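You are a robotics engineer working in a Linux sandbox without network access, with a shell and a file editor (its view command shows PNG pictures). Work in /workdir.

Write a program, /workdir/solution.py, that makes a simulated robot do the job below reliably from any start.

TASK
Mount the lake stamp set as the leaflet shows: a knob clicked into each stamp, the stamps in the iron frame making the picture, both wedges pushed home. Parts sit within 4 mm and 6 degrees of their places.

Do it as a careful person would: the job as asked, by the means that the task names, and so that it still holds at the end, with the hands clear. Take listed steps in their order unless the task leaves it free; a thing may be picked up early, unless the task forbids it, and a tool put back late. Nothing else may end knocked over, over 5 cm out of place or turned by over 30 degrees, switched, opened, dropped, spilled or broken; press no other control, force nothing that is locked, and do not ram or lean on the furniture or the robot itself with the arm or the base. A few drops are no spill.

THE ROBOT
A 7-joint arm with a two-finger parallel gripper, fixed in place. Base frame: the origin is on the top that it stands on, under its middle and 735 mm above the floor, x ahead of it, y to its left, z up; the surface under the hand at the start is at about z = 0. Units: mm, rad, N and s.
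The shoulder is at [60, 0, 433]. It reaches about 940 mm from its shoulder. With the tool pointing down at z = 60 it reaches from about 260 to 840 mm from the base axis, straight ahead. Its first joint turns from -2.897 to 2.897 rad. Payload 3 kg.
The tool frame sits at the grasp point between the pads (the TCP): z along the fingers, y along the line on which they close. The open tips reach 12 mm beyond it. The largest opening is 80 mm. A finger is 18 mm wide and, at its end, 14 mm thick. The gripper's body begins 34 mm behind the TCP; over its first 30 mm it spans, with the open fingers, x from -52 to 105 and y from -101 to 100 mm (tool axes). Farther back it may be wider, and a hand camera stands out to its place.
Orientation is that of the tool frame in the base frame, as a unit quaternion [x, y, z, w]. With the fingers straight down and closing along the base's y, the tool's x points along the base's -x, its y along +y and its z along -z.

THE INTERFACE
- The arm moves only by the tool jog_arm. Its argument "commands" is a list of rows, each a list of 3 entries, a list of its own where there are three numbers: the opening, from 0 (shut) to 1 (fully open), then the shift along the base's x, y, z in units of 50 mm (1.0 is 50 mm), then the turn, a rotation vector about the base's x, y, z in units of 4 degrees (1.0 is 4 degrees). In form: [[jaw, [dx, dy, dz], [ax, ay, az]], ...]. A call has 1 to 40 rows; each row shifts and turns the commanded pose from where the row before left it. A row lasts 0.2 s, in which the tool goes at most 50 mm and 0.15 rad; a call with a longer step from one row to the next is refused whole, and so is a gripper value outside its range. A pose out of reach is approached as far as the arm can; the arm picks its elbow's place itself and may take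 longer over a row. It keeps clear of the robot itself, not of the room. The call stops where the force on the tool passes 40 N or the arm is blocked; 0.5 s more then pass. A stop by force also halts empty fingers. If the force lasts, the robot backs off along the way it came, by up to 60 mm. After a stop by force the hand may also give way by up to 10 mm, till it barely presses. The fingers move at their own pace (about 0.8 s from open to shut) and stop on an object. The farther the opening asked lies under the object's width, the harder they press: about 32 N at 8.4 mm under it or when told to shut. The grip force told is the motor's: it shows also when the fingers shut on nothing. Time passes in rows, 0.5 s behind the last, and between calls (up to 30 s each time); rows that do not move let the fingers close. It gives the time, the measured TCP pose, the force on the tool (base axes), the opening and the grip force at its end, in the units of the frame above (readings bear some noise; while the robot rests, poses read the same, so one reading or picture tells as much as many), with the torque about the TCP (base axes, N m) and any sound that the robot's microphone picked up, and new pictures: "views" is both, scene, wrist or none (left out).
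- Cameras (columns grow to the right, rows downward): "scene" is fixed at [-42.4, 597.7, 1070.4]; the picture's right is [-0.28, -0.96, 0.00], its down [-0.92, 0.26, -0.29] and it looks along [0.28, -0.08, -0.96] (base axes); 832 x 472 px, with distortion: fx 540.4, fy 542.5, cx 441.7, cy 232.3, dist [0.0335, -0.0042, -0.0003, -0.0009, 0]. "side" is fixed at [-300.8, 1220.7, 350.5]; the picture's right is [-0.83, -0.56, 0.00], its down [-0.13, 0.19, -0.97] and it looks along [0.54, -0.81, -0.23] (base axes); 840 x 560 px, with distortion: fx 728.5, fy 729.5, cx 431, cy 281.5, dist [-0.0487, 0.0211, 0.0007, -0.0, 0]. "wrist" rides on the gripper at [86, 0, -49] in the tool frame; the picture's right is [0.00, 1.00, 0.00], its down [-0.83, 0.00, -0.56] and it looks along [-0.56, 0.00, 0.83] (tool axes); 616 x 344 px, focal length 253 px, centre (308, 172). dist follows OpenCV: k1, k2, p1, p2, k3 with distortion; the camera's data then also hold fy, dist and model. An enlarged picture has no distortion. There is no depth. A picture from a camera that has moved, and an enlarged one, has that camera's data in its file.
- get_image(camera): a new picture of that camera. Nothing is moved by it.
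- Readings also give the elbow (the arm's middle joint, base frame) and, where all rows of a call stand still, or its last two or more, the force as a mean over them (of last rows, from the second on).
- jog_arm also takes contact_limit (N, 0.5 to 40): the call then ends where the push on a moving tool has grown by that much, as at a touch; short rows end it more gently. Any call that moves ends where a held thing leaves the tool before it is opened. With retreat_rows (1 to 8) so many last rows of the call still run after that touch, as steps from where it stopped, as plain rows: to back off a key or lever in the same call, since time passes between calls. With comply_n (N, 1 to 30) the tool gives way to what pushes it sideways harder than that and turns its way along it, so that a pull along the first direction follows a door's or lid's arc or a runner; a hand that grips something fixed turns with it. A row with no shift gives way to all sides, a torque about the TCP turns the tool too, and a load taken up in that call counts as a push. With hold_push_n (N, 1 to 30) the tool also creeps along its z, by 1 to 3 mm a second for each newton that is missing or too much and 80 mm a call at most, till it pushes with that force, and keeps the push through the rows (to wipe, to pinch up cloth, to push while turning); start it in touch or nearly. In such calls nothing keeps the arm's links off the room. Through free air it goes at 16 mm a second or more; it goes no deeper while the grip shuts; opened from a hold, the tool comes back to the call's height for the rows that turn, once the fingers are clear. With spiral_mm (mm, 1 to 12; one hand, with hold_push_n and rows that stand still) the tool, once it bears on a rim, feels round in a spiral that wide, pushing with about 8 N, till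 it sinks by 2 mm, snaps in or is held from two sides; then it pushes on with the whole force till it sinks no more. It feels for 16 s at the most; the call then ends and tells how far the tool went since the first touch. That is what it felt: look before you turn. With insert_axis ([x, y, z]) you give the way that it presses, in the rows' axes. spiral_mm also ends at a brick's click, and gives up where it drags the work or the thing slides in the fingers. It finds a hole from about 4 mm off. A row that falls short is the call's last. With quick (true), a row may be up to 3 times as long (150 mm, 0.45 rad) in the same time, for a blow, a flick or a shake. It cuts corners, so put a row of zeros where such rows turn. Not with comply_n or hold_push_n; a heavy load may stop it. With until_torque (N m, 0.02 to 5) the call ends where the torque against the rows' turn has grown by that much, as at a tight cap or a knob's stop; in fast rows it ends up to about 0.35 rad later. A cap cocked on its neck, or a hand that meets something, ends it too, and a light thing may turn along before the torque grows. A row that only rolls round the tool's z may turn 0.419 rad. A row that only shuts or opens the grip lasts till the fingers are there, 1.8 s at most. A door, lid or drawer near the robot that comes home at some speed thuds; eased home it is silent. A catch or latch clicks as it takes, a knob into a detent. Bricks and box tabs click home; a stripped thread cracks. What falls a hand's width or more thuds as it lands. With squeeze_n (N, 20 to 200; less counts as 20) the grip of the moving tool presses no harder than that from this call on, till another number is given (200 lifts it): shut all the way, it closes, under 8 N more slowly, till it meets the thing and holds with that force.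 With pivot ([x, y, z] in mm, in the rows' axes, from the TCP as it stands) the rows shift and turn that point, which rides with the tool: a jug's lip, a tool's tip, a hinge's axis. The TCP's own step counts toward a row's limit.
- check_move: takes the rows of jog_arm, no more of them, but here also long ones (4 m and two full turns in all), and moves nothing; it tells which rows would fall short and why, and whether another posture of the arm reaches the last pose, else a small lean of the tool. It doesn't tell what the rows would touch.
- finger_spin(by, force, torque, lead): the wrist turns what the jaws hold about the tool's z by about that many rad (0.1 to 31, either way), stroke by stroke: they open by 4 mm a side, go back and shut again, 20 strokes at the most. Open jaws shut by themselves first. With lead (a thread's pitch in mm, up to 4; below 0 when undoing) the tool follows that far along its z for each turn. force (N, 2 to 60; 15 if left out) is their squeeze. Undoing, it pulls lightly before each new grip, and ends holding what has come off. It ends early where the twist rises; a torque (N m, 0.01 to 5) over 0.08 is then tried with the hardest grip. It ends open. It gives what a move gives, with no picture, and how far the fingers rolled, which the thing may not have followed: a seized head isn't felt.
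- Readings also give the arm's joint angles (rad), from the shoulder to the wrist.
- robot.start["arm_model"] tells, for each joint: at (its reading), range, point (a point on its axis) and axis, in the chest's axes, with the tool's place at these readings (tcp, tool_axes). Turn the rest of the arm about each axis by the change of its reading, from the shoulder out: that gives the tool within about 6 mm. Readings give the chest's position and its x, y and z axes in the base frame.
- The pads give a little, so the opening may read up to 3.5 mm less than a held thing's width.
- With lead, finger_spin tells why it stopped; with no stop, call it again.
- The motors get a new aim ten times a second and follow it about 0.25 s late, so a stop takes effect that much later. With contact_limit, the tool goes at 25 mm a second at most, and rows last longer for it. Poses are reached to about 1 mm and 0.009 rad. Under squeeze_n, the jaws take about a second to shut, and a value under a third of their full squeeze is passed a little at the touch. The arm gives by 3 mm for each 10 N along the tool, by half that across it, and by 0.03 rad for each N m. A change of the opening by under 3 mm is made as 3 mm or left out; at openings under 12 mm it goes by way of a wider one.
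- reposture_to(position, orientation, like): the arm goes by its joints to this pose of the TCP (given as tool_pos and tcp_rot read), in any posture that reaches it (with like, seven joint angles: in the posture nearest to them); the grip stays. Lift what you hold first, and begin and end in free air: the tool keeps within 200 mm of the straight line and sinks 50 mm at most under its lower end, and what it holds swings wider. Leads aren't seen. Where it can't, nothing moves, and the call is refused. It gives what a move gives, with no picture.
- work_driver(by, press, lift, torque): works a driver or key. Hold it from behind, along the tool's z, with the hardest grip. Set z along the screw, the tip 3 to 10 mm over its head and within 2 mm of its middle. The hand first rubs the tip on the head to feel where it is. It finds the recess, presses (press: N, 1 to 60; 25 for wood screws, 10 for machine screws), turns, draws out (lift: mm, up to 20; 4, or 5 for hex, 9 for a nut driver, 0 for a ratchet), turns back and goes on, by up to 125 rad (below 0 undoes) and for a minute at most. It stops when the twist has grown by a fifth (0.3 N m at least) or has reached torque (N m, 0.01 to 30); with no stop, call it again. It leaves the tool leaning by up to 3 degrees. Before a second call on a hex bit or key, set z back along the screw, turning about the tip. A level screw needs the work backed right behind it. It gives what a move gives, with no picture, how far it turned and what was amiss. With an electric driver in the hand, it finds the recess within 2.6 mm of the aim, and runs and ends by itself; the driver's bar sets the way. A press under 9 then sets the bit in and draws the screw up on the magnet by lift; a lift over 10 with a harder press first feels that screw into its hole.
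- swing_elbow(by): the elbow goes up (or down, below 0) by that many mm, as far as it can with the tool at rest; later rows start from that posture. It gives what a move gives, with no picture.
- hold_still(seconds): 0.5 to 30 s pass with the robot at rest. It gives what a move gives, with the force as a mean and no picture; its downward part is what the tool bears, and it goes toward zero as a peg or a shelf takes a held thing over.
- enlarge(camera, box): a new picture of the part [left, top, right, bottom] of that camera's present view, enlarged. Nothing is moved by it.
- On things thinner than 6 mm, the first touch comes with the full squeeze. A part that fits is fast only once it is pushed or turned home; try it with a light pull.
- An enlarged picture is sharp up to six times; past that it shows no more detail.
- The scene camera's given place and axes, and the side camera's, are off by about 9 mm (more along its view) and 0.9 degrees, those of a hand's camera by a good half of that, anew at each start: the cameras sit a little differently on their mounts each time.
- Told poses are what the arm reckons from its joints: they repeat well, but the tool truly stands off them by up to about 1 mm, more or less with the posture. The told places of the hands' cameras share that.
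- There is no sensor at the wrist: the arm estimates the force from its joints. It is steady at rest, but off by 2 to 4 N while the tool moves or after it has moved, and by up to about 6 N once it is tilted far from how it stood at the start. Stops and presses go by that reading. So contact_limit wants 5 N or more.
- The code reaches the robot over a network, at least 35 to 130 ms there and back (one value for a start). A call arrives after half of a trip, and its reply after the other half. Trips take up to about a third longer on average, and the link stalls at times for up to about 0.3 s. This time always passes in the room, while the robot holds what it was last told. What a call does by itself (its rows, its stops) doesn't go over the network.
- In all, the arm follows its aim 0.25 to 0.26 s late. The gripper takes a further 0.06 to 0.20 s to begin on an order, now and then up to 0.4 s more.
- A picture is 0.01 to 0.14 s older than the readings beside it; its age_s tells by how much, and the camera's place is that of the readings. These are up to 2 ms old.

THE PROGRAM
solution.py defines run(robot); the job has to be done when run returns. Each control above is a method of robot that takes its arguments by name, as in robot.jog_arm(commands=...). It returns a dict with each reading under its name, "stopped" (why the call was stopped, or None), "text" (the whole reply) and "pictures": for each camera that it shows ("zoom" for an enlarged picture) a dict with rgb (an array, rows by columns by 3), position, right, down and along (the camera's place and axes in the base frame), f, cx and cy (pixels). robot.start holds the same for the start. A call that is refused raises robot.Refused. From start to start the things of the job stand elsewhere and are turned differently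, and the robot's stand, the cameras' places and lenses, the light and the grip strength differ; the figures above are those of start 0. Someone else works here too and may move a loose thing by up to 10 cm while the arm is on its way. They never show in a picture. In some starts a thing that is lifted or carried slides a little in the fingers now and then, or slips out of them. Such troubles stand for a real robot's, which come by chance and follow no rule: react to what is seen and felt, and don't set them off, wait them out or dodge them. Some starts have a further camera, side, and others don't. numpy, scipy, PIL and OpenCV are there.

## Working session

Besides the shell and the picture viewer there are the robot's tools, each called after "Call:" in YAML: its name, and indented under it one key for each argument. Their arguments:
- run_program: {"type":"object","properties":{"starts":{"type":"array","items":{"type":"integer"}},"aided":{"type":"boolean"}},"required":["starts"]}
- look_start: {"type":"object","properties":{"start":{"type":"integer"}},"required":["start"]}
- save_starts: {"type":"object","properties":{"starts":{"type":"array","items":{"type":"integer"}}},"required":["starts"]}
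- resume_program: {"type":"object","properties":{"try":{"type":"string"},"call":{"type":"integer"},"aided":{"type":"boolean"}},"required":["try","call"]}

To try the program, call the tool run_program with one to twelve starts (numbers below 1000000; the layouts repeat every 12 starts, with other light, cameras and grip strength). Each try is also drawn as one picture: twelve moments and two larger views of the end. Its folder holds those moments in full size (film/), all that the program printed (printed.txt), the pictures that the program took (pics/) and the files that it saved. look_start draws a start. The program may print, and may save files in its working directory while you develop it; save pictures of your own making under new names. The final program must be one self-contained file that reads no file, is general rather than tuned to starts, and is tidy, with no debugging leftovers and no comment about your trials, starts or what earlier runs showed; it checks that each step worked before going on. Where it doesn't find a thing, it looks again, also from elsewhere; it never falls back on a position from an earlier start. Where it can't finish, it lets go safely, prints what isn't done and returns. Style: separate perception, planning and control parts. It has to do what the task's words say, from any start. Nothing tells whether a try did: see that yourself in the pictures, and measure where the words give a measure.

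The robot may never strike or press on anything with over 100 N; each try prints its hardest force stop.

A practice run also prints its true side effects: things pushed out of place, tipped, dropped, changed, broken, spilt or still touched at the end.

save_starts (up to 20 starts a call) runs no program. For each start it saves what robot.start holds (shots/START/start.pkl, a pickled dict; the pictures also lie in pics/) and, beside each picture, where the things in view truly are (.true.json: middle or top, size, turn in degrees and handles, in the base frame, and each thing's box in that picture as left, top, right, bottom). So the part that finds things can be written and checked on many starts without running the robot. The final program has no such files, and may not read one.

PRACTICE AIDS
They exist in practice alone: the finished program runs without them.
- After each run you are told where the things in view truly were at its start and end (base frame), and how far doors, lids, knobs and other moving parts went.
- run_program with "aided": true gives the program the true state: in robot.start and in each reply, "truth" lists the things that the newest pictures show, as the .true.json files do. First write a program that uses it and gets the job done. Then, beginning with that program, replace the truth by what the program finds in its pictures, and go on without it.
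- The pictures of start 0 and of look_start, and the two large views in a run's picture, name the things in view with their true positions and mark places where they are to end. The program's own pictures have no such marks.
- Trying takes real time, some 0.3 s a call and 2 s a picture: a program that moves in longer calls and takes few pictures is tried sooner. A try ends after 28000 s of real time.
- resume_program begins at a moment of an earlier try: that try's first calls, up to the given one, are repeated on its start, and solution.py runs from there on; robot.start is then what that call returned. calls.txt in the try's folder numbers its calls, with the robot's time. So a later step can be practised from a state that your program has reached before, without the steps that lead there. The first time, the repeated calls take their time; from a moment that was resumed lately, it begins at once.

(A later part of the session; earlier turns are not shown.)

Call:
run_program:
  starts: [24,25,26,27,28,29,30,31,32,33,34,35]
  aided: true

```text
start 24: the program ran to its end; ended at 1925 s after 1079 calls; force stops 0; side effects: none; picture: runs/026_start24/film.png
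truly, at the start (base frame, mm): treetop stamp middle [364.0, 776.0, 15.0], turned 49.0 degrees; cloud stamp middle [166.0, 756.0, 16.0], turned -42.0 degrees; bird stamp middle [185.0, 150.0, 16.0], turned 180.0 degrees; trunk stamp middle [312.0, 258.0, 16.0], turned -32.0 degrees; hillside stamp middle [112.0, 424.0, 13.0], turned -103.0 degrees; peak stamp middle [264.0, 780.0, 14.0], turned -95.0 degrees; ripple stamp middle [270.0, 160.0, 16.0], turned 180.0 degrees; shore stamp middle [80.0, 325.0, 10.0], turned -97.0 degrees; bay stamp middle [274.0, 712.0, 16.0], turned -104.0 degrees; short wedge middle [433.0, 215.0, 39.0], turned -90.0 degrees; long wedge middle [183.0, 430.0, 39.0], turned -90.0 degrees; stamp knob middle [343.0, 605.0, 13.0], turned -81.0 degrees; stamp knob middle [411.0, 492.0, 13.0], turned 18.0 degrees; stamp knob middle [405.0, 645.0, 13.0], turned -1.0 degrees; stamp knob middle [446.0, 434.0, 13.0], turned -146.0 degrees; stamp knob middle [261.0, 646.0, 13.0], turned -157.0 degrees
truly, at the end (base frame, mm): treetop stamp middle [349.0, 484.0, 21.0], turned -90.0 degrees; cloud stamp middle [350.0, 431.0, 21.0], turned -90.0 degrees; bird stamp middle [350.0, 384.0, 21.0], turned -90.0 degrees; trunk stamp middle [309.0, 491.0, 21.0], turned -90.0 degrees; hillside stamp middle [309.0, 429.0, 21.0], turned -90.0 degrees; peak stamp middle [309.0, 375.0, 21.0], turned -90.0 degrees; ripple stamp middle [270.0, 493.0, 21.0], turned -90.0 degrees; shore stamp middle [269.0, 438.0, 21.0], turned -90.0 degrees; bay stamp middle [270.0, 380.0, 21.0], turned -90.0 degrees; short wedge middle [310.0, 351.0, 44.0], turned -180.0 degrees; long wedge middle [249.0, 432.0, 44.0], turned -90.0 degrees; stamp knob middle [350.0, 384.0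, 42.0], turned -107.0 degrees; stamp knob middle [270.0, 493.0, 42.0], turned -47.0 degrees; stamp knob middle [270.0, 380.0, 42.0], turned -1.0 degrees; stamp knob middle [309.0, 491.0, 42.0], turned 120.0 degrees; stamp knob middle [350.0, 431.0, 42.0], turned -15.0 degrees
748 shore stamp: the part has slipped out of the fingers
1079 The stamp set is mounted.

start 25: the program ran to its end; ended at 1975 s after 1055 calls; force stops 0; side effects: none; picture: runs/026_start25/film.png
truly, at the start (base frame, mm): treetop stamp middle [430.0, 483.0, 16.0], turned 144.0 degrees; cloud stamp middle [124.0, 682.0, 13.0], turned -172.0 degrees; bird stamp middle [185.0, 150.0, 16.0], turned -180.0 degrees; trunk stamp middle [296.0, 241.0, 16.0], turned 150.0 degrees; hillside stamp middle [136.0, 590.0, 16.0], turned -101.0 degrees; peak stamp middle [325.0, 654.0, 16.0], turned 78.0 degrees; ripple stamp middle [270.0, 160.0, 16.0], turned -180.0 degrees; shore stamp middle [144.0, 272.0, 16.0], turned 93.0 degrees; bay stamp middle [348.0, 573.0, 16.0], turned 29.0 degrees; short wedge middle [433.0, 215.0, 39.0], turned -90.0 degrees; long wedge middle [183.0, 430.0, 39.0], turned -90.0 degrees; stamp knob middle [395.0, 690.0, 13.0], turned -60.0 degrees; stamp knob middle [314.0, 704.0, 13.0], turned -146.0 degrees; stamp knob middle [276.0, 569.0, 13.0], turned 18.0 degrees; stamp knob middle [353.0, 771.0, 12.0], turned 3.0 degrees; stamp knob middle [402.0, 626.0, 13.0], turned 120.0 degrees
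truly, at the end (base frame, mm): treetop stamp middle [349.0, 483.0, 21.0], turned -90.0 degrees; cloud stamp middle [348.0, 431.0, 21.0], turned -90.0 degrees; bird stamp middle [349.0, 383.0, 21.0], turned -90.0 degrees; trunk stamp middle [307.0, 490.0, 21.0], turned -90.0 degrees; hillside stamp middle [308.0, 430.0, 21.0], turned -90.0 degrees; peak stamp middle [308.0, 374.0, 21.0], turned -90.0 degrees; ripple stamp middle [268.0, 493.0, 21.0], turned -90.0 degrees; shore stamp middle [269.0, 437.0, 21.0], turned -89.0 degrees; bay stamp middle [269.0, 379.0, 21.0], turned -90.0 degrees; short wedge middle [310.0, 351.0, 44.0], turned 0.0 degrees; long wedge middle [249.0, 431.0, 44.0], turned -90.0 degrees; stamp knob middle [308.0, 430.0, 42.0], turned -102.0 degrees; stamp knob middle [307.0, 490.0, 42.0], turned 8.0 degrees; stamp knob middle [349.0, 483.0, 42.0], turned 104.0 degrees; stamp knob middle [308.0, 374.0, 42.0], turned -32.0 degrees; stamp knob middle [268.0, 493.0, 42.0], turned -1.0 degrees
424 trunk stamp: the trunk stamp is not where it was
860 shore knob: the part has slipped out of the fingers
1055 The stamp set is mounted.

start 26: the program ran to its end; ended at 2060 s after 1131 calls; force stops 0; side effects: none; picture: runs/026_start26/film.png
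truly, at the start (base frame, mm): treetop stamp middle [333.0, 681.0, 15.0], turned 132.0 degrees; cloud stamp middle [244.0, 600.0, 16.0], turned 6.0 degrees; bird stamp middle [185.0, 50.0, 16.0], turned 180.0 degrees; trunk stamp middle [268.0, 145.0, 16.0], turned -126.0 degrees; hillside stamp middle [119.0, 484.0, 14.0], turned 52.0 degrees; peak stamp middle [339.0, 537.0, 16.0], turned 119.0 degrees; ripple stamp middle [270.0, 60.0, 16.0], turned 180.0 degrees; shore stamp middle [186.0, 200.0, 16.0], turned 173.0 degrees; bay stamp middle [261.0, 529.0, 16.0], turned 15.0 degrees; short wedge middle [433.0, 115.0, 39.0], turned -90.0 degrees; long wedge middle [183.0, 330.0, 39.0], turned -90.0 degrees; stamp knob middle [312.0, 612.0, 13.0], turned 45.0 degrees; stamp knob middle [457.0, 630.0, 13.0], turned 134.0 degrees; stamp knob middle [434.0, 302.0, 13.0], turned 45.0 degrees; stamp knob middle [456.0, 521.0, 13.0], turned 141.0 degrees; stamp knob middle [365.0, 603.0, 13.0], turned 136.0 degrees
truly, at the end (base frame, mm): treetop stamp middle [349.0, 384.0, 21.0], turned -90.0 degrees; cloud stamp middle [349.0, 331.0, 21.0], turned -90.0 degrees; bird stamp middle [349.0, 282.0, 21.0], turned -90.0 degrees; trunk stamp middle [308.0, 390.0, 21.0], turned -90.0 degrees; hillside stamp middle [306.0, 330.0, 21.0], turned -90.0 degrees; peak stamp middle [307.0, 274.0, 21.0], turned -90.0 degrees; ripple stamp middle [268.0, 393.0, 21.0], turned -90.0 degrees; shore stamp middle [268.0, 337.0, 21.0], turned -90.0 degrees; bay stamp middle [268.0, 279.0, 21.0], turned -90.0 degrees; short wedge middle [310.0, 250.0, 44.0], turned 1.0 degrees; long wedge middle [248.0, 331.0, 44.0], turned -90.0 degrees; stamp knob middle [349.0, 384.0, 42.0],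 turned -150.0 degrees; stamp knob middle [268.0, 337.0, 42.0], turned -153.0 degrees; stamp knob middle [349.0, 282.0, 42.0], turned -102.0 degrees; stamp knob middle [268.0, 393.0, 42.0], turned -150.0 degrees; stamp knob middle [349.0, 331.0, 42.0], turned 150.0 degrees
291 treetop knob: the part has slipped out of the fingers
434 trunk stamp: the part has slipped out of the fingers
570 trunk knob: the part has slipped out of the fingers
1039 short wedge: the part has slipped out of the fingers
1131 The stamp set is mounted.

start 27: the program ran to its end; ended at 2299 s after 1277 calls; force stops 0; side effects: none; picture: runs/026_start27/film.png
truly, at the start (base frame, mm): treetop stamp middle [294.0, 716.0, 16.0], turned -8.0 degrees; cloud stamp middle [174.0, 775.0, 15.0], turned -12.0 degrees; bird stamp middle [185.0, 150.0, 16.0], turned -180.0 degrees; trunk stamp middle [270.0, 260.0, 16.0], turned -82.0 degrees; hillside stamp middle [118.0, 453.0, 13.0], turned 83.0 degrees; peak stamp middle [265.0, 615.0, 16.0], turned -176.0 degrees; ripple stamp middle [270.0, 160.0, 16.0], turned -180.0 degrees; shore stamp middle [46.0, 247.0, 10.0], turned 73.0 degrees; bay stamp middle [435.0, 481.0, 16.0], turned -103.0 degrees; short wedge middle [433.0, 215.0, 39.0], turned -90.0 degrees; long wedge middle [183.0, 430.0, 39.0], turned -90.0 degrees; stamp knob middle [456.0, 581.0, 13.0], turned -47.0 degrees; stamp knob middle [361.0, 747.0, 13.0], turned 161.0 degrees; stamp knob middle [342.0, 549.0, 13.0], turned 10.0 degrees; stamp knob middle [401.0, 640.0, 13.0], turned -62.0 degrees; stamp knob middle [342.0, 595.0, 13.0], turned -168.0 degrees
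truly, at the end (base frame, mm): treetop stamp middle [348.0, 484.0, 21.0], turned -90.0 degrees; cloud stamp middle [349.0, 431.0, 21.0], turned -90.0 degrees; bird stamp middle [349.0, 383.0, 21.0], turned -90.0 degrees; trunk stamp middle [308.0, 491.0, 21.0], turned -90.0 degrees; hillside stamp middle [308.0, 430.0, 21.0], turned -90.0 degrees; peak stamp middle [308.0, 374.0, 21.0], turned -90.0 degrees; ripple stamp middle [269.0, 494.0, 21.0], turned -89.0 degrees; shore stamp middle [269.0, 438.0, 21.0], turned -90.0 degrees; bay stamp middle [181.0, 604.0, 16.0], turned -104.0 degrees; short wedge middle [309.0, 350.0, 44.0], turned 180.0 degrees; long wedge middle [183.0, 425.0, 46.0], turned 90.0 degrees; stamp knob middle [308.0, 374.0, 42.0], turned 30.0 degrees; stamp knob middle [348.0, 484.0, 42.0], turned 135.0 degrees; stamp knob middle [308.0, 491.0, 42.0], turned 152.0 degrees; stamp knob middle [269.0, 494.0, 42.0], turned -164.0 degrees; stamp knob middle [349.0, 383.0, 42.0], turned -153.0 degrees
1114 long wedge: the long wedge has met something over the frame
1163 long wedge: the bay stamp has met something in the frame
1205 bay stamp: the bay stamp is not where it was
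1223 bay stamp: the bay stamp is not where it was
1241 bay stamp: the bay stamp is not where it was
1259 bay stamp: the bay stamp is not where it was
1277 bay stamp: the bay stamp is not where it was

start 28: the program ran to its end; ended at 2077 s after 1160 calls; force stops 0; side effects: none; picture: runs/026_start28/film.png
truly, at the start (base frame, mm): treetop stamp middle [215.0, 755.0, 16.0], turned -90.0 degrees; cloud stamp middle [69.0, 761.0, 13.0], turned 123.0 degrees; bird stamp middle [152.0, 279.0, 16.0], turned -16.0 degrees; trunk stamp middle [389.0, 147.0, 16.0], turned -103.0 degrees; hillside stamp middle [155.0, 634.0, 16.0], turned -86.0 degrees; peak stamp middle [300.0, 691.0, 16.0], turned 12.0 degrees; ripple stamp middle [220.0, 210.0, 16.0], turned -180.0 degrees; shore stamp middle [71.0, 298.0, 14.0], turned -54.0 degrees; bay stamp middle [275.0, 791.0, 16.0], turned -71.0 degrees; short wedge middle [383.0, 265.0, 39.0], turned -90.0 degrees; long wedge middle [133.0, 480.0, 39.0], turned -90.0 degrees; stamp knob middle [236.0, 692.0, 13.0], turned -100.0 degrees; stamp knob middle [261.0, 597.0, 13.0], turned 18.0 degrees; stamp knob middle [346.0, 752.0, 13.0], turned -85.0 degrees; stamp knob middle [365.0, 532.0, 13.0], turned -68.0 degrees; stamp knob middle [351.0, 708.0, 13.0], turned -49.0 degrees
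truly, at the end (base frame, mm): treetop stamp middle [299.0, 534.0, 21.0], turned -90.0 degrees; cloud stamp middle [298.0, 481.0, 21.0], turned -91.0 degrees; bird stamp middle [300.0, 433.0, 21.0], turned -90.0 degrees; trunk stamp middle [258.0, 541.0, 21.0], turned -90.0 degrees; hillside stamp middle [257.0, 480.0, 21.0], turned -90.0 degrees; peak stamp middle [258.0, 425.0, 21.0], turned -90.0 degrees; ripple stamp middle [220.0, 544.0, 21.0], turned -90.0 degrees; shore stamp middle [219.0, 489.0, 21.0], turned -90.0 degrees; bay stamp middle [219.0, 430.0, 21.0], turned -90.0 degrees; short wedge middle [259.0, 400.0, 44.0], turned 180.0 degrees; long wedge middle [199.0, 482.0, 44.0], turned -90.0 degrees; stamp knob middle [300.0, 433.0, 42.0], turned -165.0 degrees; stamp knob middle [299.0, 534.0, 42.0], turned 103.0 degrees; stamp knob middle [219.0, 430.0, 42.0], turned -118.0 degrees; stamp knob middle [258.0, 541.0, 42.0], turned 123.0 degrees; stamp knob middle [219.0, 489.0, 42.0], turned -56.0 degrees
216 cloud stamp: the part has slipped out of the fingers
670 ripple stamp: the part has slipped out of the fingers
782 bay stamp: the part has slipped out of the fingers
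1160 The stamp set is mounted.

start 29: the program ran to its end; ended at 1928 s after 1055 calls; force stops 0; side effects: none; picture: runs/026_start29/film.png
truly, at the start (base frame, mm): treetop stamp middle [686.0, 311.0, 16.0], turned -135.0 degrees; cloud stamp middle [736.0, 486.0, 10.0], turned 138.0 degrees; bird stamp middle [345.0, -10.0, 16.0], turned -163.0 degrees; trunk stamp middle [369.0, -267.0, 13.0], turned -44.0 degrees; hillside stamp middle [574.0, 262.0, 16.0], turned -128.0 degrees; peak stamp middle [697.0, 138.0, 16.0], turned 121.0 degrees; ripple stamp middle [304.0, -78.0, 16.0], turned 135.0 degrees; shore stamp middle [291.0, 87.0, 16.0], turned -31.0 degrees; bay stamp middle [775.0, 288.0, 16.0], turned -172.0 degrees; short wedge middle [458.0, -154.0, 39.0], turned -135.0 degrees; long wedge middle [433.0, 175.0, 39.0], turned -135.0 degrees; stamp knob middle [650.0, 177.0, 13.0], turned -96.0 degrees; stamp knob middle [723.0, 76.0, 13.0], turned 90.0 degrees; stamp knob middle [614.0, 33.0, 13.0], turned -155.0 degrees; stamp knob middle [640.0, 76.0, 13.0], turned -164.0 degrees; stamp knob middle [560.0, -40.0, 13.0], turned 74.0 degrees
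truly, at the end (base frame, mm): treetop stamp middle [589.0, 95.0, 21.0], turned -135.0 degrees; cloud stamp middle [552.0, 58.0, 21.0], turned -135.0 degrees; bird stamp middle [518.0, 24.0, 21.0], turned -135.0 degrees; trunk stamp middle [564.0, 130.0, 21.0], turned -135.0 degrees; hillside stamp middle [520.0, 86.0, 21.0], turned -135.0 degrees; peak stamp middle [481.0, 47.0, 21.0], turned -135.0 degrees; ripple stamp middle [538.0, 159.0, 21.0], turned -135.0 degrees; shore stamp middle [498.0, 118.0, 21.0], turned -135.0 degrees; bay stamp middle [457.0, 78.0, 21.0], turned -135.0 degrees; short wedge middle [467.0, 28.0, 44.0], turned -45.0 degrees; long wedge middle [480.0, 129.0, 44.0], turned -135.0 degrees; stamp knob middle [552.0, 58.0, 42.0], turned 152.0 degrees; stamp knob middle [498.0, 118.0, 42.0], turned 63.0 degrees; stamp knob middle [589.0, 95.0, 42.0], turned -94.0 degrees; stamp knob middle [564.0, 130.0, 42.0], turned -118.0 degrees; stamp knob middle [518.0, 24.0, 42.0], turned 168.0 degrees
1055 The stamp set is mounted.

start 30: the program ran to its end; ended at 1985 s after 1026 calls; force stops 0; side effects: none; picture: runs/026_start30/film.png
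truly, at the start (base frame, mm): treetop stamp middle [742.0, 341.0, 16.0], turned -134.0 degrees; cloud stamp middle [585.0, 356.0, 16.0], turned -64.0 degrees; bird stamp middle [237.0, -25.0, 16.0], turned 135.0 degrees; trunk stamp middle [413.0, -35.0, 16.0], turned 45.0 degrees; hillside stamp middle [349.0, 233.0, 10.0], turned -62.0 degrees; peak stamp middle [778.0, 286.0, 16.0], turned 125.0 degrees; ripple stamp middle [304.0, -78.0, 16.0], turned 135.0 degrees; shore stamp middle [296.0, 57.0, 16.0], turned 172.0 degrees; bay stamp middle [660.0, 185.0, 16.0], turned 151.0 degrees; short wedge middle [458.0, -154.0, 39.0], turned -135.0 degrees; long wedge middle [433.0, 175.0, 39.0], turned -135.0 degrees; stamp knob middle [644.0, 265.0, 13.0], turned 151.0 degrees; stamp knob middle [728.0, 232.0, 13.0], turned -141.0 degrees; stamp knob middle [628.0, 60.0, 13.0], turned 164.0 degrees; stamp knob middle [520.0, -56.0, 13.0], turned -5.0 degrees; stamp knob middle [606.0, -19.0, 13.0], turned -66.0 degrees
truly, at the end (base frame, mm): treetop stamp middle [587.0, 96.0, 21.0], turned -135.0 degrees; cloud stamp middle [550.0, 57.0, 21.0], turned -136.0 degrees; bird stamp middle [516.0, 24.0, 21.0], turned -135.0 degrees; trunk stamp middle [563.0, 130.0, 21.0], turned -136.0 degrees; hillside stamp middle [520.0, 87.0, 21.0], turned -135.0 degrees; peak stamp middle [482.0, 49.0, 21.0], turned -135.0 degrees; ripple stamp middle [538.0, 158.0, 21.0], turned -136.0 degrees; shore stamp middle [498.0, 119.0, 21.0], turned -135.0 degrees; bay stamp middle [457.0, 79.0, 21.0], turned -135.0 degrees; short wedge middle [466.0, 29.0, 44.0], turned 135.0 degrees; long wedge middle [480.0, 129.0, 44.0], turned -135.0 degrees; stamp knob middle [587.0,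 96.0, 42.0], turned 106.0 degrees; stamp knob middle [538.0, 158.0, 42.0], turned 105.0 degrees; stamp knob middle [498.0, 119.0, 42.0], turned 13.0 degrees; stamp knob middle [563.0, 130.0, 42.0], turned -177.0 degrees; stamp knob middle [457.0, 79.0, 42.0], turned -30.0 degrees
310 treetop knob: the part has slipped out of the fingers
1026 The stamp set is mounted.

start 31: the program ran to its end; ended at 4083 s after 2254 calls; force stops 0; side effects: none; picture: runs/026_start31/film.png
truly, at the start (base frame, mm): treetop stamp middle [265.0, 705.0, 16.0], turned -90.0 degrees; cloud stamp middle [24.0, 724.0, 10.0], turned -156.0 degrees; bird stamp middle [185.0, 150.0, 16.0], turned -180.0 degrees; trunk stamp middle [296.0, 290.0, 16.0], turned -170.0 degrees; hillside stamp middle [52.0, 535.0, 10.0], turned -139.0 degrees; peak stamp middle [336.0, 679.0, 16.0], turned -109.0 degrees; ripple stamp middle [270.0, 160.0, 16.0], turned -180.0 degrees; shore stamp middle [161.0, 294.0, 16.0], turned 29.0 degrees; bay stamp middle [434.0, 499.0, 16.0], turned -97.0 degrees; short wedge middle [433.0, 215.0, 39.0], turned -90.0 degrees; long wedge middle [183.0, 430.0, 39.0], turned -90.0 degrees; stamp knob middle [267.0, 596.0, 13.0], turned -83.0 degrees; stamp knob middle [400.0, 582.0, 13.0], turned -80.0 degrees; stamp knob middle [398.0, 549.0, 14.0], turned 8.0 degrees; stamp knob middle [308.0, 574.0, 13.0], turned -107.0 degrees; stamp knob middle [343.0, 777.0, 11.0], turned 128.0 degrees
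truly, at the end (base frame, mm): treetop stamp middle [352.0, 485.0, 21.0], turned -88.0 degrees; cloud stamp middle [353.0, 432.0, 21.0], turned -88.0 degrees; bird stamp middle [357.0, 385.0, 21.0], turned -87.0 degrees; trunk stamp middle [310.0, 490.0, 21.0], turned -88.0 degrees; hillside stamp middle [307.0, 633.0, 16.0], turned -120.0 degrees; peak stamp middle [316.0, 373.0, 21.0], turned -87.0 degrees; ripple stamp middle [270.0, 160.0, 16.0], turned -180.0 degrees; shore stamp middle [161.0, 294.0, 16.0], turned 29.0 degrees; bay stamp middle [434.0, 499.0, 16.0], turned -97.0 degrees; short wedge middle [433.0, 215.0, 39.0], turned -90.0 degrees; long wedge middle [183.0, 430.0, 39.0], turned -90.0 degrees; stamp knob middle [353.0, 432.0, 42.0], turned -164.0 degrees; stamp knob middle [183.0, 598.0, 13.0], turned -59.0 degrees; stamp knob middle [310.0, 490.0, 42.0], turned -26.0 degrees; stamp knob middle [352.0, 485.0, 42.0], turned -178.0 degrees; stamp knob middle [357.0, 385.0, 42.0], turned -75.0 degrees
225 cloud stamp: the part has slipped out of the fingers
517 bird knob: the knob has not clicked into the bird stamp
574 bird stamp: the fingers have met something behind the bird stamp
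612 bird stamp: the knob is not where it was
730 bird knob: the knob has missed its hole
755 putting back: the knob has missed its hole
784 bird knob: the part has slipped out of the fingers
849 bird knob: the knob has missed its hole
990 trunk stamp: the trunk stamp is not where it was
1130 trunk knob: the knob has missed its hole
1156 putting back: the knob has missed its hole
1199 trunk knob: the knob is not where it was
1270 trunk knob: the knob has missed its hole
1295 putting back: the part has slipped out of the fingers
1328 trunk knob: the knob is not where it was
1366 trunk knob: the part has slipped out of the fingers
1397 trunk knob: the fingers have met something at the knob
1454 trunk knob: the fingers have missed the knob
1514 trunk knob: the knob is not where it was
1579 trunk knob: the knob has missed its hole
1705 hillside knob: the knob has not clicked into the hillside stamp
2254 Not done: hillside stamp, hillside knob, peak knob, ripple stamp, shor

start 32: the program ran to its end; ended at 2365 s after 1309 calls; force stops 0; side effects: none; picture: runs/026_start32/film.png
truly, at the start (base frame, mm): treetop stamp middle [646.0, 253.0, 16.0], turned -18.0 degrees; cloud stamp middle [533.0, 432.0, 10.0], turned -24.0 degrees; bird stamp middle [237.0, -25.0, 16.0], turned 135.0 degrees; trunk stamp middle [375.0, -7.0, 16.0], turned -127.0 degrees; hillside stamp middle [346.0, 267.0, 10.0], turned 176.0 degrees; peak stamp middle [808.0, 275.0, 16.0], turned 38.0 degrees; ripple stamp middle [198.0, 85.0, 10.0], turned -129.0 degrees; shore stamp middle [334.0, 63.0, 16.0], turned -86.0 degrees; bay stamp middle [740.0, 259.0, 16.0], turned -124.0 degrees; short wedge middle [458.0, -154.0, 39.0], turned -135.0 degrees; long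 wedge middle [433.0, 175.0, 39.0], turned -135.0 degrees; stamp knob middle [705.0, 177.0, 13.0], turned 71.0 degrees; stamp knob middle [662.0, 166.0, 13.0], turned 9.0 degrees; stamp knob middle [534.0, -39.0, 13.0], turned -39.0 degrees; stamp knob middle [580.0, 203.0, 13.0], turned -56.0 degrees; stamp knob middle [850.0, 112.0, 8.0], turned 132.0 degrees
truly, at the end (base frame, mm): treetop stamp middle [589.0, 95.0, 21.0], turned -135.0 degrees; cloud stamp middle [552.0, 57.0, 21.0], turned -135.0 degrees; bird stamp middle [518.0, 23.0, 21.0], turned -135.0 degrees; trunk stamp middle [565.0, 128.0, 21.0], turned -135.0 degrees; hillside stamp middle [522.0, 84.0, 21.0], turned -135.0 degrees; peak stamp middle [483.0, 46.0, 21.0], turned -135.0 degrees; ripple stamp middle [540.0, 157.0, 21.0], turned -134.0 degrees; shore stamp middle [501.0, 118.0, 21.0], turned -135.0 degrees; bay stamp middle [460.0, 77.0, 21.0], turned -135.0 degrees; short wedge middle [468.0, 28.0, 44.0], turned -45.0 degrees; long wedge middle [480.0, 129.0, 44.0], turned 45.0 degrees; stamp knob middle [589.0, 95.0, 42.0], turned 134.0 degrees; stamp knob middle [552.0, 57.0, 42.0], turned 152.0 degrees; stamp knob middle [501.0, 118.0, 42.0], turned -167.0 degrees; stamp knob middle [518.0, 23.0, 42.0], turned 19.0 degrees; stamp knob middle [460.0, 77.0, 42.0], turned -25.0 degrees
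437 hillside stamp: the fingers have missed the hillside stamp
969 bay knob: the part has slipped out of the fingers
1104 long wedge: the long wedge has not gone into its gap
1130 putting back: the long wedge has missed its hole
1189 long wedge: the part has slipped out of the fingers
1221 long wedge: the part has slipped out of the fingers
1309 The stamp set is mounted.

start 33: the program ran to its end; ended at 1854 s after 1017 calls; force stops 1, the hardest at 40 N; side effects: none; picture: runs/026_start33/film.png
truly, at the start (base frame, mm): treetop stamp middle [215.0, 705.0, 16.0], turned -90.0 degrees; cloud stamp middle [98.0, 735.0, 16.0], turned 87.0 degrees; bird stamp middle [116.0, 232.0, 16.0], turned 4.0 degrees; trunk stamp middle [220.0, 260.0, 16.0], turned -82.0 degrees; hillside stamp middle [38.0, 507.0, 10.0], turned -32.0 degrees; peak stamp middle [331.0, 702.0, 16.0], turned -175.0 degrees; ripple stamp middle [220.0, 160.0, 16.0], turned -180.0 degrees; shore stamp middle [77.0, 323.0, 14.0], turned -74.0 degrees; bay stamp middle [298.0, 611.0, 16.0], turned -38.0 degrees; short wedge middle [383.0, 215.0, 39.0], turned -90.0 degrees; long wedge middle [133.0, 430.0, 39.0], turned -90.0 degrees; stamp knob middle [218.0, 558.0, 13.0], turned -114.0 degrees; stamp knob middle [317.0, 789.0, 8.0], turned 85.0 degrees; stamp knob middle [352.0, 386.0, 13.0], turned -110.0 degrees; stamp knob middle [375.0, 504.0, 13.0], turned -5.0 degrees; stamp knob middle [423.0, 668.0, 11.0], turned -32.0 degrees
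truly, at the end (base frame, mm): treetop stamp middle [299.0, 483.0, 21.0], turned -91.0 degrees; cloud stamp middle [298.0, 431.0, 21.0], turned -90.0 degrees; bird stamp middle [299.0, 383.0, 21.0], turned -90.0 degrees; trunk stamp middle [257.0, 490.0, 21.0], turned -90.0 degrees; hillside stamp middle [257.0, 429.0, 21.0], turned -90.0 degrees; peak stamp middle [257.0, 374.0, 21.0], turned -90.0 degrees; ripple stamp middle [218.0, 493.0, 21.0], turned -90.0 degrees; shore stamp middle [218.0, 436.0, 21.0], turned -89.0 degrees; bay stamp middle [219.0, 378.0, 21.0], turned -89.0 degrees; short wedge middle [260.0, 350.0, 44.0], turned -180.0 degrees; long wedge middle [197.0, 432.0, 44.0], turned -90.0 degrees; stamp knob middle [299.0, 383.0, 42.0], turned -148.0 degrees; stamp knob middle [219.0, 378.0, 42.0], turned -94.0 degrees; stamp knob middle [298.0, 431.0, 42.0], turned -45.0 degrees; stamp knob middle [218.0, 436.0, 42.0], turned 105.0 degrees; stamp knob middle [257.0, 374.0, 42.0], turned -15.0 degrees
1017 The stamp set is mounted.

start 34: the program ran to its end; ended at 2010 s after 1083 calls; force stops 0; side effects: none; picture: runs/026_start34/film.png
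truly, at the start (base frame, mm): treetop stamp middle [760.0, 300.0, 16.0], turned -62.0 degrees; cloud stamp middle [656.0, 442.0, 15.0], turned 146.0 degrees; bird stamp middle [237.0, -25.0, 16.0], turned 135.0 degrees; trunk stamp middle [373.0, -23.0, 16.0], turned 72.0 degrees; hillside stamp middle [368.0, 204.0, 14.0], turned -177.0 degrees; peak stamp middle [647.0, 33.0, 16.0], turned 48.0 degrees; ripple stamp middle [304.0, -78.0, 16.0], turned 135.0 degrees; shore stamp middle [258.0, 179.0, 10.0], turned 98.0 degrees; bay stamp middle [624.0, 197.0, 16.0], turned 102.0 degrees; short wedge middle [458.0, -154.0, 39.0], turned -135.0 degrees; long wedge middle [433.0, 175.0, 39.0], turned -135.0 degrees; stamp knob middle [615.0, -6.0, 13.0], turned -50.0 degrees; stamp knob middle [729.0, 177.0, 13.0], turned 95.0 degrees; stamp knob middle [687.0, 207.0, 13.0], turned -168.0 degrees; stamp knob middle [663.0, 130.0, 13.0], turned 41.0 degrees; stamp knob middle [670.0, 290.0, 13.0], turned 95.0 degrees
truly, at the end (base frame, mm): treetop stamp middle [589.0, 95.0, 21.0], turned -135.0 degrees; cloud stamp middle [550.0, 56.0, 21.0], turned -134.0 degrees; bird stamp middle [516.0, 22.0, 21.0], turned -135.0 degrees; trunk stamp middle [565.0, 129.0, 21.0], turned -135.0 degrees; hillside stamp middle [521.0, 85.0, 21.0], turned -134.0 degrees; peak stamp middle [483.0, 45.0, 21.0], turned -135.0 degrees; ripple stamp middle [539.0, 159.0, 21.0], turned -135.0 degrees; shore stamp middle [499.0, 120.0, 21.0], turned -135.0 degrees; bay stamp middle [460.0, 78.0, 21.0], turned -135.0 degrees; short wedge middle [465.0, 29.0, 44.0], turned 135.0 degrees; long wedge middle [480.0, 129.0, 44.0], turned -135.0 degrees; stamp knob middle [539.0, 159.0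, 42.0], turned -125.0 degrees; stamp knob middle [565.0, 129.0, 42.0], turned 153.0 degrees; stamp knob middle [589.0, 95.0, 42.0], turned 149.0 degrees; stamp knob middle [521.0, 85.0, 42.0], turned -12.0 degrees; stamp knob middle [550.0, 56.0, 42.0], turned -27.0 degrees
709 shore stamp: the part has slipped out of the fingers
1083 The stamp set is mounted.

start 35: the program ran to its end; ended at 1487 s after 781 calls; force stops 0; side effects: set peak knob is still touched; picture: runs/026_start35/film.png
truly, at the start (base frame, mm): treetop stamp middle [702.0, 327.0, 16.0], turned -156.0 degrees; cloud stamp middle [602.0, 413.0, 15.0], turned 131.0 degrees; bird stamp middle [237.0, -25.0, 16.0], turned 135.0 degrees; trunk stamp middle [378.0, -33.0, 16.0], turned -179.0 degrees; hillside stamp middle [346.0, 186.0, 13.0], turned 60.0 degrees; peak stamp middle [743.0, 221.0, 16.0], turned -25.0 degrees; ripple stamp middle [304.0, -78.0, 16.0], turned 135.0 degrees; shore stamp middle [276.0, 73.0, 16.0], turned 49.0 degrees; bay stamp middle [615.0, 11.0, 16.0], turned 81.0 degrees; short wedge middle [458.0, -154.0, 39.0], turned -135.0 degrees; long wedge middle [433.0, 175.0, 39.0], turned -135.0 degrees; stamp knob middle [636.0, 200.0, 13.0], turned -48.0 degrees; stamp knob middle [719.0, 272.0, 13.0], turned -151.0 degrees; stamp knob middle [761.0, 304.0, 13.0], turned 134.0 degrees; stamp knob middle [687.0, 163.0, 13.0], turned -56.0 degrees; stamp knob middle [543.0, -28.0, 13.0], turned -153.0 degrees
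truly, at the end (base frame, mm): treetop stamp middle [588.0, 94.0, 21.0], turned -135.0 degrees; cloud stamp middle [551.0, 57.0, 21.0], turned -135.0 degrees; bird stamp middle [516.0, 24.0, 21.0], turned -135.0 degrees; trunk stamp middle [565.0, 128.0, 21.0], turned -135.0 degrees; hillside stamp middle [520.0, 86.0, 21.0], turned -135.0 degrees; peak stamp middle [481.0, 47.0, 21.0], turned -135.0 degrees; ripple stamp middle [539.0, 158.0, 21.0], turned -135.0 degrees; shore stamp middle [498.0, 119.0, 21.0], turned -135.0 degrees; bay stamp middle [456.0, 78.0, 21.0], turned -135.0 degrees; short wedge middle [458.0, -154.0, 39.0], turned -135.0 degrees; long wedge middle [434.0, 175.0, 39.0], turned -135.0 degrees; stamp knob middle [551.0, 57.0, 42.0], turned 64.0 degrees; stamp knob middle [481.0, 47.0, 42.0], turned -1.0 degrees; stamp knob middle [565.0, 128.0, 42.0], turned -118.0 degrees; stamp knob middle [516.0, 24.0, 42.0], turned 91.0 degrees; stamp knob middle [520.0, 86.0, 42.0], turned 89.0 degrees
777 shore knob: the knob cannot be put there as it is held
778 shore knob: the knob cannot be put there as it is held
779 shore knob: the knob cannot be put there as it is held
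780 shore knob: the knob cannot be put there as it is held
781 shore knob: the knob cannot be put there as it is held
```

```bash
cd /workdir; ls; ls src dev runs | head -120; wc -l src/*; cat dev/n.sh
```

```text
dev
pics
runs
shots
solution.py
src
start0
dev:
_e.py
a.png
b.png
build.py
c.png
c1.py
c2.py
cal.pkl
cal.py
cal0.pkl
common.py
d1.py
d2.py
e1.py
e2.py
e3.py
e4.py
e5.py
e6.py
ed.py
hook.py
j.py
kfit.py
knobs.pkl
lay.py
lib0.py
m0.png
m1.png
m2.png
meas.py
meas2.py
meas3.py
n.sh
pic.npy
plan.py
res.sh
scenes.pkl
show.py
show2.py
sol.py
t.py
t2.py
t3.py
t4.py
t5.py
tpl.py
tpl0.pkl
tpl2.py
why.py
why2.py
x0.npy

runs:
002_start1
003_start0
004_start0
005_start0
006_start0
007_start0
008_start0
010_start0
010_start6
011_start13
011_start14
011_start15
011_start16
011_start17
011_start19
011_start20
011_start21
011_start22
011_start23
012_start0
012_start13
012_start14
012_start15
012_start16
012_start17
012_start19
012_start20
012_start21
012_start22
012_start23
012_start6
013_start6
014_start6
015_start6
016_start6
017_start0
017_start1
017_start15
017_start16
018_start0
019_start0
020_start16
021_start16
022_start1
022_start16
022_start2
022_start3
023_start3
024_start3
025_start0
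025_start2
025_start4
025_start5
025_start6
025_start7
025_start8
025_start9
026_start24
026_start25
026_start26
026_start27
026_start28
026_start29
026_start30
026_start31
026_start32
   141 src/00_head.py
   132 src/10_kit.py
    60 src/12_picture.py
   138 src/20_view.py
   188 src/21_frame.py
   129 src/22_stamps.py
   218 src/24_outlines.py
   117 src/30_scene.py
    98 src/40_arm.py
    66 src/42_routes.py
   358 src/44_grasps.py
   101 src/60_control.py
    54 src/62_pilot.py
   205 src/64_eyes.py
   175 src/66_hand.py
   151 src/80_job.py
  2331 total
#!/bin/bash
# n.sh run from lines
sed -n "/$2/,\$p" /workdir/runs/$1/notes.txt | grep -v "feel *$\|overview  $\|press$\|PRINT\|fit inspect\|scene [0-9]\|SETBACK in relay" | sed -E 's/^ *([0-9]+) +[0-9.]+ /\1 /; s/  +/ /g; s/stopped in row ([0-9]+): the force on the tool changed by/touch\1/; s/ heard None//' | cut -c1-140 | head -$3
```

```bash
cd /workdir; cat src/80_job* src/66_hand*
```

```text
# ======================================================================================
# The job
# ======================================================================================

class Job:
    """Works on the first step of the leaflet that is not done, until none is left."""

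    PATIENCE = 20  # actions in a row that may pass without a further step being done

    def __init__(self, robot):
        chain, self.scene, self.arm = Chain(robot.start), Scene(), Arm(robot)
        self.pilot, self.planner = Pilot(self.arm, chain, self.scene), Planner(chain, self.scene)
        self.eyes = Eyes(self.arm, self.pilot, self.scene)
        self.hand = Hand(self.arm, self.pilot, self.eyes, self.planner)
        self.refusals = collections.Counter()  # how often the hand could not get at each part
        self.nudges = collections.Counter()  # how often each stamp has been pushed in the frame
        self.reviewed_for = self.set_stamp  # the action before which the frame was last found in order

    def open_steps(self):
        """The steps that are not done, in order: a name, the action and the design that it is for."""
        mounted = [thing.design for thing in self.scene.things if self.scene.is_mounted(thing)]
        knobbed = [thing.design for thing in self.scene.things if thing.knobbed]
        steps = []
        for _, row in STAMP_ROWS:
            stamps = [STAMPS[name] for name in row]
            steps += [(stamp.title, self.set_stamp, stamp) for stamp in stamps if stamp not in mounted]
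            steps += [(f"{stamp.name} knob", self.fit_knob, stamp) for stamp in stamps if stamp not in knobbed]
        return steps + [(wedge.title, self.set_wedge, wedge) for wedge in WEDGES.values() if wedge not in mounted]

    def run(self):
        fewest, idle = np.inf, 0
        while (self.open_steps() or self.reviewed_for != self.withdraw) and idle < self.PATIENCE:
            steps = self.open_steps()
            fewest, idle = (len(steps), 0) if len(steps) < fewest else (fewest, idle + 1)
            self.attempt(steps[0][0] if steps else "last look", self.advance)
        self.attempt("clearing the hand", self.withdraw)
        left = ", ".join(name for name, _, _ in self.open_steps())
        print(f"Not done: {left}." if left else "The stamp set is mounted.")

    def attempt(self, name, action):
        try:
            action()
        except (Setback, self.arm.robot.Refused) as setback:
            print(f"{name}: {setback}")
            self.reviewed_for = None

    def advance(self):
        """Brings the scene up to date, does one action, and looks at what has come of it."""
        if self.scene.leaflet is None:
            self.eyes.find_kit()
        self.free_hand()
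        self.eyes.update()
        upcoming = [action for _, action, _ in self.open_steps()] + [self.withdraw]
        if self.reviewed_for != upcoming[0]:
            self.eyes.review_frame()
            self.eyes.update()
            self.reviewed_for = upcoming[0]
        for _, action, design in self.open_steps()[:1]:
            if not any(self.nudge(thing) for thing in self.scene.strays()):
                strays = [thing for thing in self.scene.strays() if thing.design is not design]
                self.relay(self.easiest(strays)) if strays else action(design)
        self.eyes.inspect_new()

    def free_hand(self):
        """Puts down what the hand still holds."""
        if self.hand.held is None:
            return
        self.arm.set_fingers(0)
        if self.arm.width < 4:
            return self.hand.hold()
        if self.hand.held.design.kind != "stamp" and tilt_of(self.arm.pose @ inverse(self.hand.grasp.hold)) < 20:
            self.attempt("putting back", self.hand.stand)
        if self.hand.held is not None:
            self.hand.lay_down()

    def withdraw(self):
        self.attempt("putting down", self.free_hand)
        if self.hand.held is not None:
            self.hand.let_go()
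        self.arm.move(at_least(self.arm.pose, 200))

    def part(self, design):
        """The part of a design that is easiest to get at."""
        if not self.scene.all_of(design):
            self.eyes.search()
        if not self.scene.all_of(design):
            raise Setback(f"no {design.title} is in sight")
        return self.easiest(self.scene.all_of(design))

    def easiest(self, things):
        return min(things, key=lambda thing: (self.refusals[thing], self.planner.effort(thing)))

    def relay(self, thing):
        """Lays a part where it has room all round; with no fair grasp, pushes it out of its corner."""
        pick = self.planner.relay_pick(thing)
        poor = pick is None or thing.design is KNOB and pick.cost > POOR_GRASP
        if poor and (stroke := self.planner.stroke(thing, self.planner.slides_out(thing))):
            return self.hand.shove(thing, *stroke)
        if pick is None:
            thing.inspected = False
            self.refusals[thing] += 1
            raise Setback(f"the hand cannot get at the {thing.design.title}")
        self.hand.take(thing, pick)
        self.hand.lay_down()

    def nudge(self, thing):
        """Pushes a stamp that lies near its place towards it; tells whether there was a way to."""
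        stroke = self.nudges[thing] < 3 and self.planner.stroke(thing, self.planner.slides_home(thing))
        if stroke:
            self.nudges[thing] += 1
            self.reviewed_for = None
            self.hand.shove(thing, *stroke)
        return bool(stroke)

    def fetch(self, thing, goals):
        """Takes a part if it can go straight to one of the goals; else moves it, and tells so."""
        pick = self.planner.direct_pick(thing, goals)
        self.hand.take(thing, pick) if pick else self.relay(thing)
        return pick is not None

    def set_stamp(self, design):
        stamp, goals = self.part(design), self.planner.stamp_goals(design)
        if self.fetch(stamp, goals):
            self.hand.set_stamp(goals)

    def upright(self, design):
        """A knob or a wedge that stands so that it can be taken from above, if that is reached."""
        thing = self.part(design)
        if tilt_of(thing.pose) > 20:
            if not self.fetch(thing, self.planner.rack_goals(thing)):
                return None
            self.hand.stand()
        return thing

    def fit_knob(self, design):
        stamp, knob = self.part(design), self.upright(KNOB)
        if knob and self.fetch(knob, self.planner.knob_goals(stamp)):
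            self.hand.click_knob(stamp)

    def set_wedge(self, design):
        wedge, goals = self.part(design), self.planner.wedge_goals(design)
        if not self.planner.direct_pick(wedge, goals):
            wedge = self.upright(design)
        if wedge and self.fetch(wedge, goals):
            self.hand.set_wedge(goals)


def run(robot):
    Job(robot).run()


class Hand:
    """Takes parts, carries them and leaves them, and checks each step by touch."""

    PROBES = [(0, 0), (1.8, 0), (-1.8, 0), (0, 1.6), (0, -1.6), (3.8, 0), (-3.8, 0)]  # to feel for a hole

    def __init__(self, arm, pilot, eyes, planner):
        self.arm, self.pilot, self.eyes, self.planner = arm, pilot, eyes, planner
        self.scene, self.held = planner.scene, None
        self.planned, self.grasp = None, None  # the grasp as it was meant, and as it has come out

    def hold(self, thing=None, tool=None):
        """Notes that the hand, at this pose, holds a part; or that it is empty."""
        self.held, self.pilot.load = thing, NO_BOXES
        if thing is not None:
            self.grasp = replace(self.planned, hold=inverse(thing.pose) @ tool)
            self.pilot.load = inverse(tool) @ thing.boxes

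    def go_before(self, reach):
        try:
            self.pilot.travel(reach.short_by(), reach.tool)
        except Setback:
            self.planner.failures.append(reach.tool)
            raise

    def give_up(self, reach, reason):
        self.planner.failures.append(reach.tool)
        self.arm.move(reach.short_by(), stride=15)
        raise Setback(reason)

    def grip(self, thing, pick):
        """Looks at a part once more, comes down on it and shuts the fingers."""
        self.arm.set_fingers(pick.opening)
        self.go_before(pick)
        self.eyes.check(thing)
        pick, thing.inspected = pick.for_part_at(thing.pose), False
        if self.arm.feel(pick.short_by(25), pick.tool) > 2.5:
            self.give_up(pick, f"the fingers have met something at the {thing.design.title}")
        tool = self.arm.pose @ shift(y=place(inverse(self.arm.pose), origin(pick.tool))[1])
        self.arm.set_fingers(0)
        as_planned = -4.5 < self.arm.width - pick.grasp.width < 2
        if not (as_planned or thing.design is KNOB and pick.grasp.cost >= FINE_GRASP and self.arm.width > 8):
            self.arm.set_fingers(pick.opening)
            self.give_up(pick, f"the fingers have missed the {thing.design.title}")
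        if thing.design is KNOB and self.arm.width < KNOB_WIDTH:
            thing.pose = squared(thing, tool)
        self.scene.forget(thing)
        self.planned = pick.grasp if as_planned else replace(pick.grasp, width=self.arm.width + 10)
        self.hold(thing, tool)
        return pick

    def take(self, thing, pick):
        self.arm.move(self.grip(thing, pick).short_by(), stride=15)

    def shove(self, thing, start, end):
        """Comes down behind a part with the fingers shut, and pushes it gently."""
        self.arm.set_fingers(0)
        self.go_before(start)
        thing.inspected = False
        if self.arm.feel(start.short_by(25), start.tool) > 2.5:
            self.give_up(start, f"the fingers have met something behind the {thing.design.title}")
        self.arm.feel(end.tool, limit=7)
        self.planner.failures.append(start.tool)
        thing.pose = moved(thing.pose, 0.8 * (origin(self.arm.pose) - origin(start.tool)))
        self.arm.move(moved(self.arm.pose, start.back * APPROACH[-1]), stride=15)
        self.arm.set_fingers(FULL_OPENING)

    def best_put(self, goals, near=None):
        puts = self.planner.puts(self.held, self.grasp, goals)
        if not puts and separation(self.planned.hold, self.grasp.hold) < 6:
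            puts = [replace(put, grasp=self.grasp).for_part_at(put.part)
                    for put in self.planner.puts(self.held, self.planned, goals)]
        if not puts:
            raise Setback(f"the {self.held.design.title} cannot be put there as it is held")
        return puts[0] if near is None else min(puts, key=lambda put: put.cost + separation(put.tool, near) / 10)

    def bring(self, goals):
        """Carries the part to before the best of the goals, and sees there how it is held."""
        put = self.best_put(goals)
        for _ in range(3):
            self.go_before(put)
            self.held.pose = self.arm.pose @ inverse(self.grasp.hold)
            self.eyes.check_held(self.held)
            self.hold(self.held, self.arm.pose)
            put = self.best_put(goals, near=put.tool)
            if separation(put.short_by(), self.arm.pose) < 12:
                return put
        raise Setback(f"the {self.held.design.title} keeps sliding in the fingers")

    def leave(self, put, pose):
        """Opens the fingers, notes the part at this pose and draws back."""
        thing = self.held
        self.arm.set_fingers(put.opening)
        thing.pose = pose
        self.scene.things.append(thing)
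        self.hold()
        self.arm.aim = self.arm.pose
        self.arm.move(moved(self.arm.pose, put.back * APPROACH[-1]), stride=15)

    def lay_down(self):
        """Lowers the part on a free spot till it touches, and lets go."""
        put = self.best_put(self.planner.spare_goals(self.held, self.grasp))
        self.go_before(put)
        if self.arm.feel(put.short_by(28), put.short_by(-1.0), limit=6) > 25:
            self.give_up(put, f"something lies where the {self.held.design.title} was to go")
        self.leave(put, put.part)

    def let_go(self):
        """The last resort: lowers the part where it is till it touches, and opens the fingers."""
        self.arm.feel(moved(self.arm.pose, (0, 0, -self.arm.pose[2, 3])), limit=6)
        self.arm.set_fingers(self.arm.width + 2 * RELEASE_GAP)
        self.hold()

    def sink(self, put, limit):
        """Feels for the hole under what the hand holds, lifting it between tries, and sinks it in."""
        axes = turn(z=heading(put.tool[:3, 1]) - 90)
        for probe in self.PROBES:
            seat = moved(put.tool, place(axes, (*probe, 0)))
            if self.arm.feel(moved(seat, put.back * 15), seat, limit=limit, stride=1.5) < 4.5:
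                return
            self.arm.jog([moved(self.arm.pose, put.back * 6)])
        self.give_up(put, f"the {self.held.design.title} has missed its hole")

    def stand(self):
        """Stands a knob in a rack, or a wedge in its stand."""
        put = self.bring(self.planner.rack_goals(self.held))
        self.sink(put, limit=8)
        self.leave(put, put.part)

    def set_stamp(self, goals):
        """Lowers a stamp into the frame clear of its neighbours, slides it to them and lets go."""
        put, stamp = self.bring(goals), self.held
        aside = self.scene.kit[:3, :3] @ (2, -2, 0)
        if self.arm.feel(moved(put.short_by(25), aside), moved(put.tool, aside)) > 3.5:
            self.give_up(put, f"the {stamp.design.title} has met something in the frame")
        self.arm.move(put.tool)
        floor = place(self.scene.kit, origin(stamp.design.home))[2]
        self.leave(put, moved(put.part, (0, 0, floor - put.part[2, 3])))

    def click_knob(self, stamp):
        """Pushes a knob into a stamp till it clicks; with the fingertips, if it slides in the grip."""
        put, knob = self.bring(self.planner.knob_goals(stamp)), self.held
        self.eyes.check(stamp, knob)
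        put = self.best_put(self.planner.knob_goals(stamp), near=put.tool)
        self.sink(put, limit=13)
        clicked = self.arm.press(28)
        self.leave(put, put.part)
        if not clicked:
            top = moved(put.tool, (0, 0, place(put.part, (0, 0, KNOB_LENGTH))[2] + FINGER_TIP - put.tool[2, 3]))
            self.arm.set_fingers(0)
            self.arm.feel(moved(top, (0, 0, 12)), top, stride=1.5)
            clicked = self.arm.press(30)
            self.arm.move(put.short_by(), stride=15)
        if not clicked:
            raise Setback(f"the knob has not clicked into the {stamp.design.title}")
        stamp.knobbed = True
        self.scene.forget(knob)

    def set_wedge(self, goals):
        """Lowers a wedge over the frame's wall, shoves the stamps in with it and pushes it home."""
        put, wedge = self.bring(goals), self.held
        along, across = put.part[:3, 0], put.part[:3, 1]
        outward = across * np.sign(across @ (origin(put.part) - origin(self.scene.kit)))
        rim = FRAME_TOP - FRAME_FLOOR + 2
        if self.arm.feel(moved(put.short_by(35), 7 * outward), moved(put.short_by(rim), 7 * outward)) > 2.5:
            self.give_up(put, f"the {wedge.design.title} has met something over the frame")
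        for inward, aside in ((0, 0), (1.5, 0), (0, 2), (0, -2), (3, 0), (-2, 0), (4.5, 0)):
            seat = moved(put.tool, aside * along - inward * outward)
            self.arm.feel(moved(seat, put.back * rim - outward), limit=7, stride=1.5)
            if self.arm.feel(moved(seat, put.back * rim), seat, limit=12, stride=1.5) < 8:
                self.arm.press(20)
                return self.leave(put, self.arm.pose @ inverse(self.grasp.hold))
            self.arm.jog([moved(seat, put.back * rim)])
        self.give_up(put, f"the {wedge.design.title} has not gone into its gap")
```

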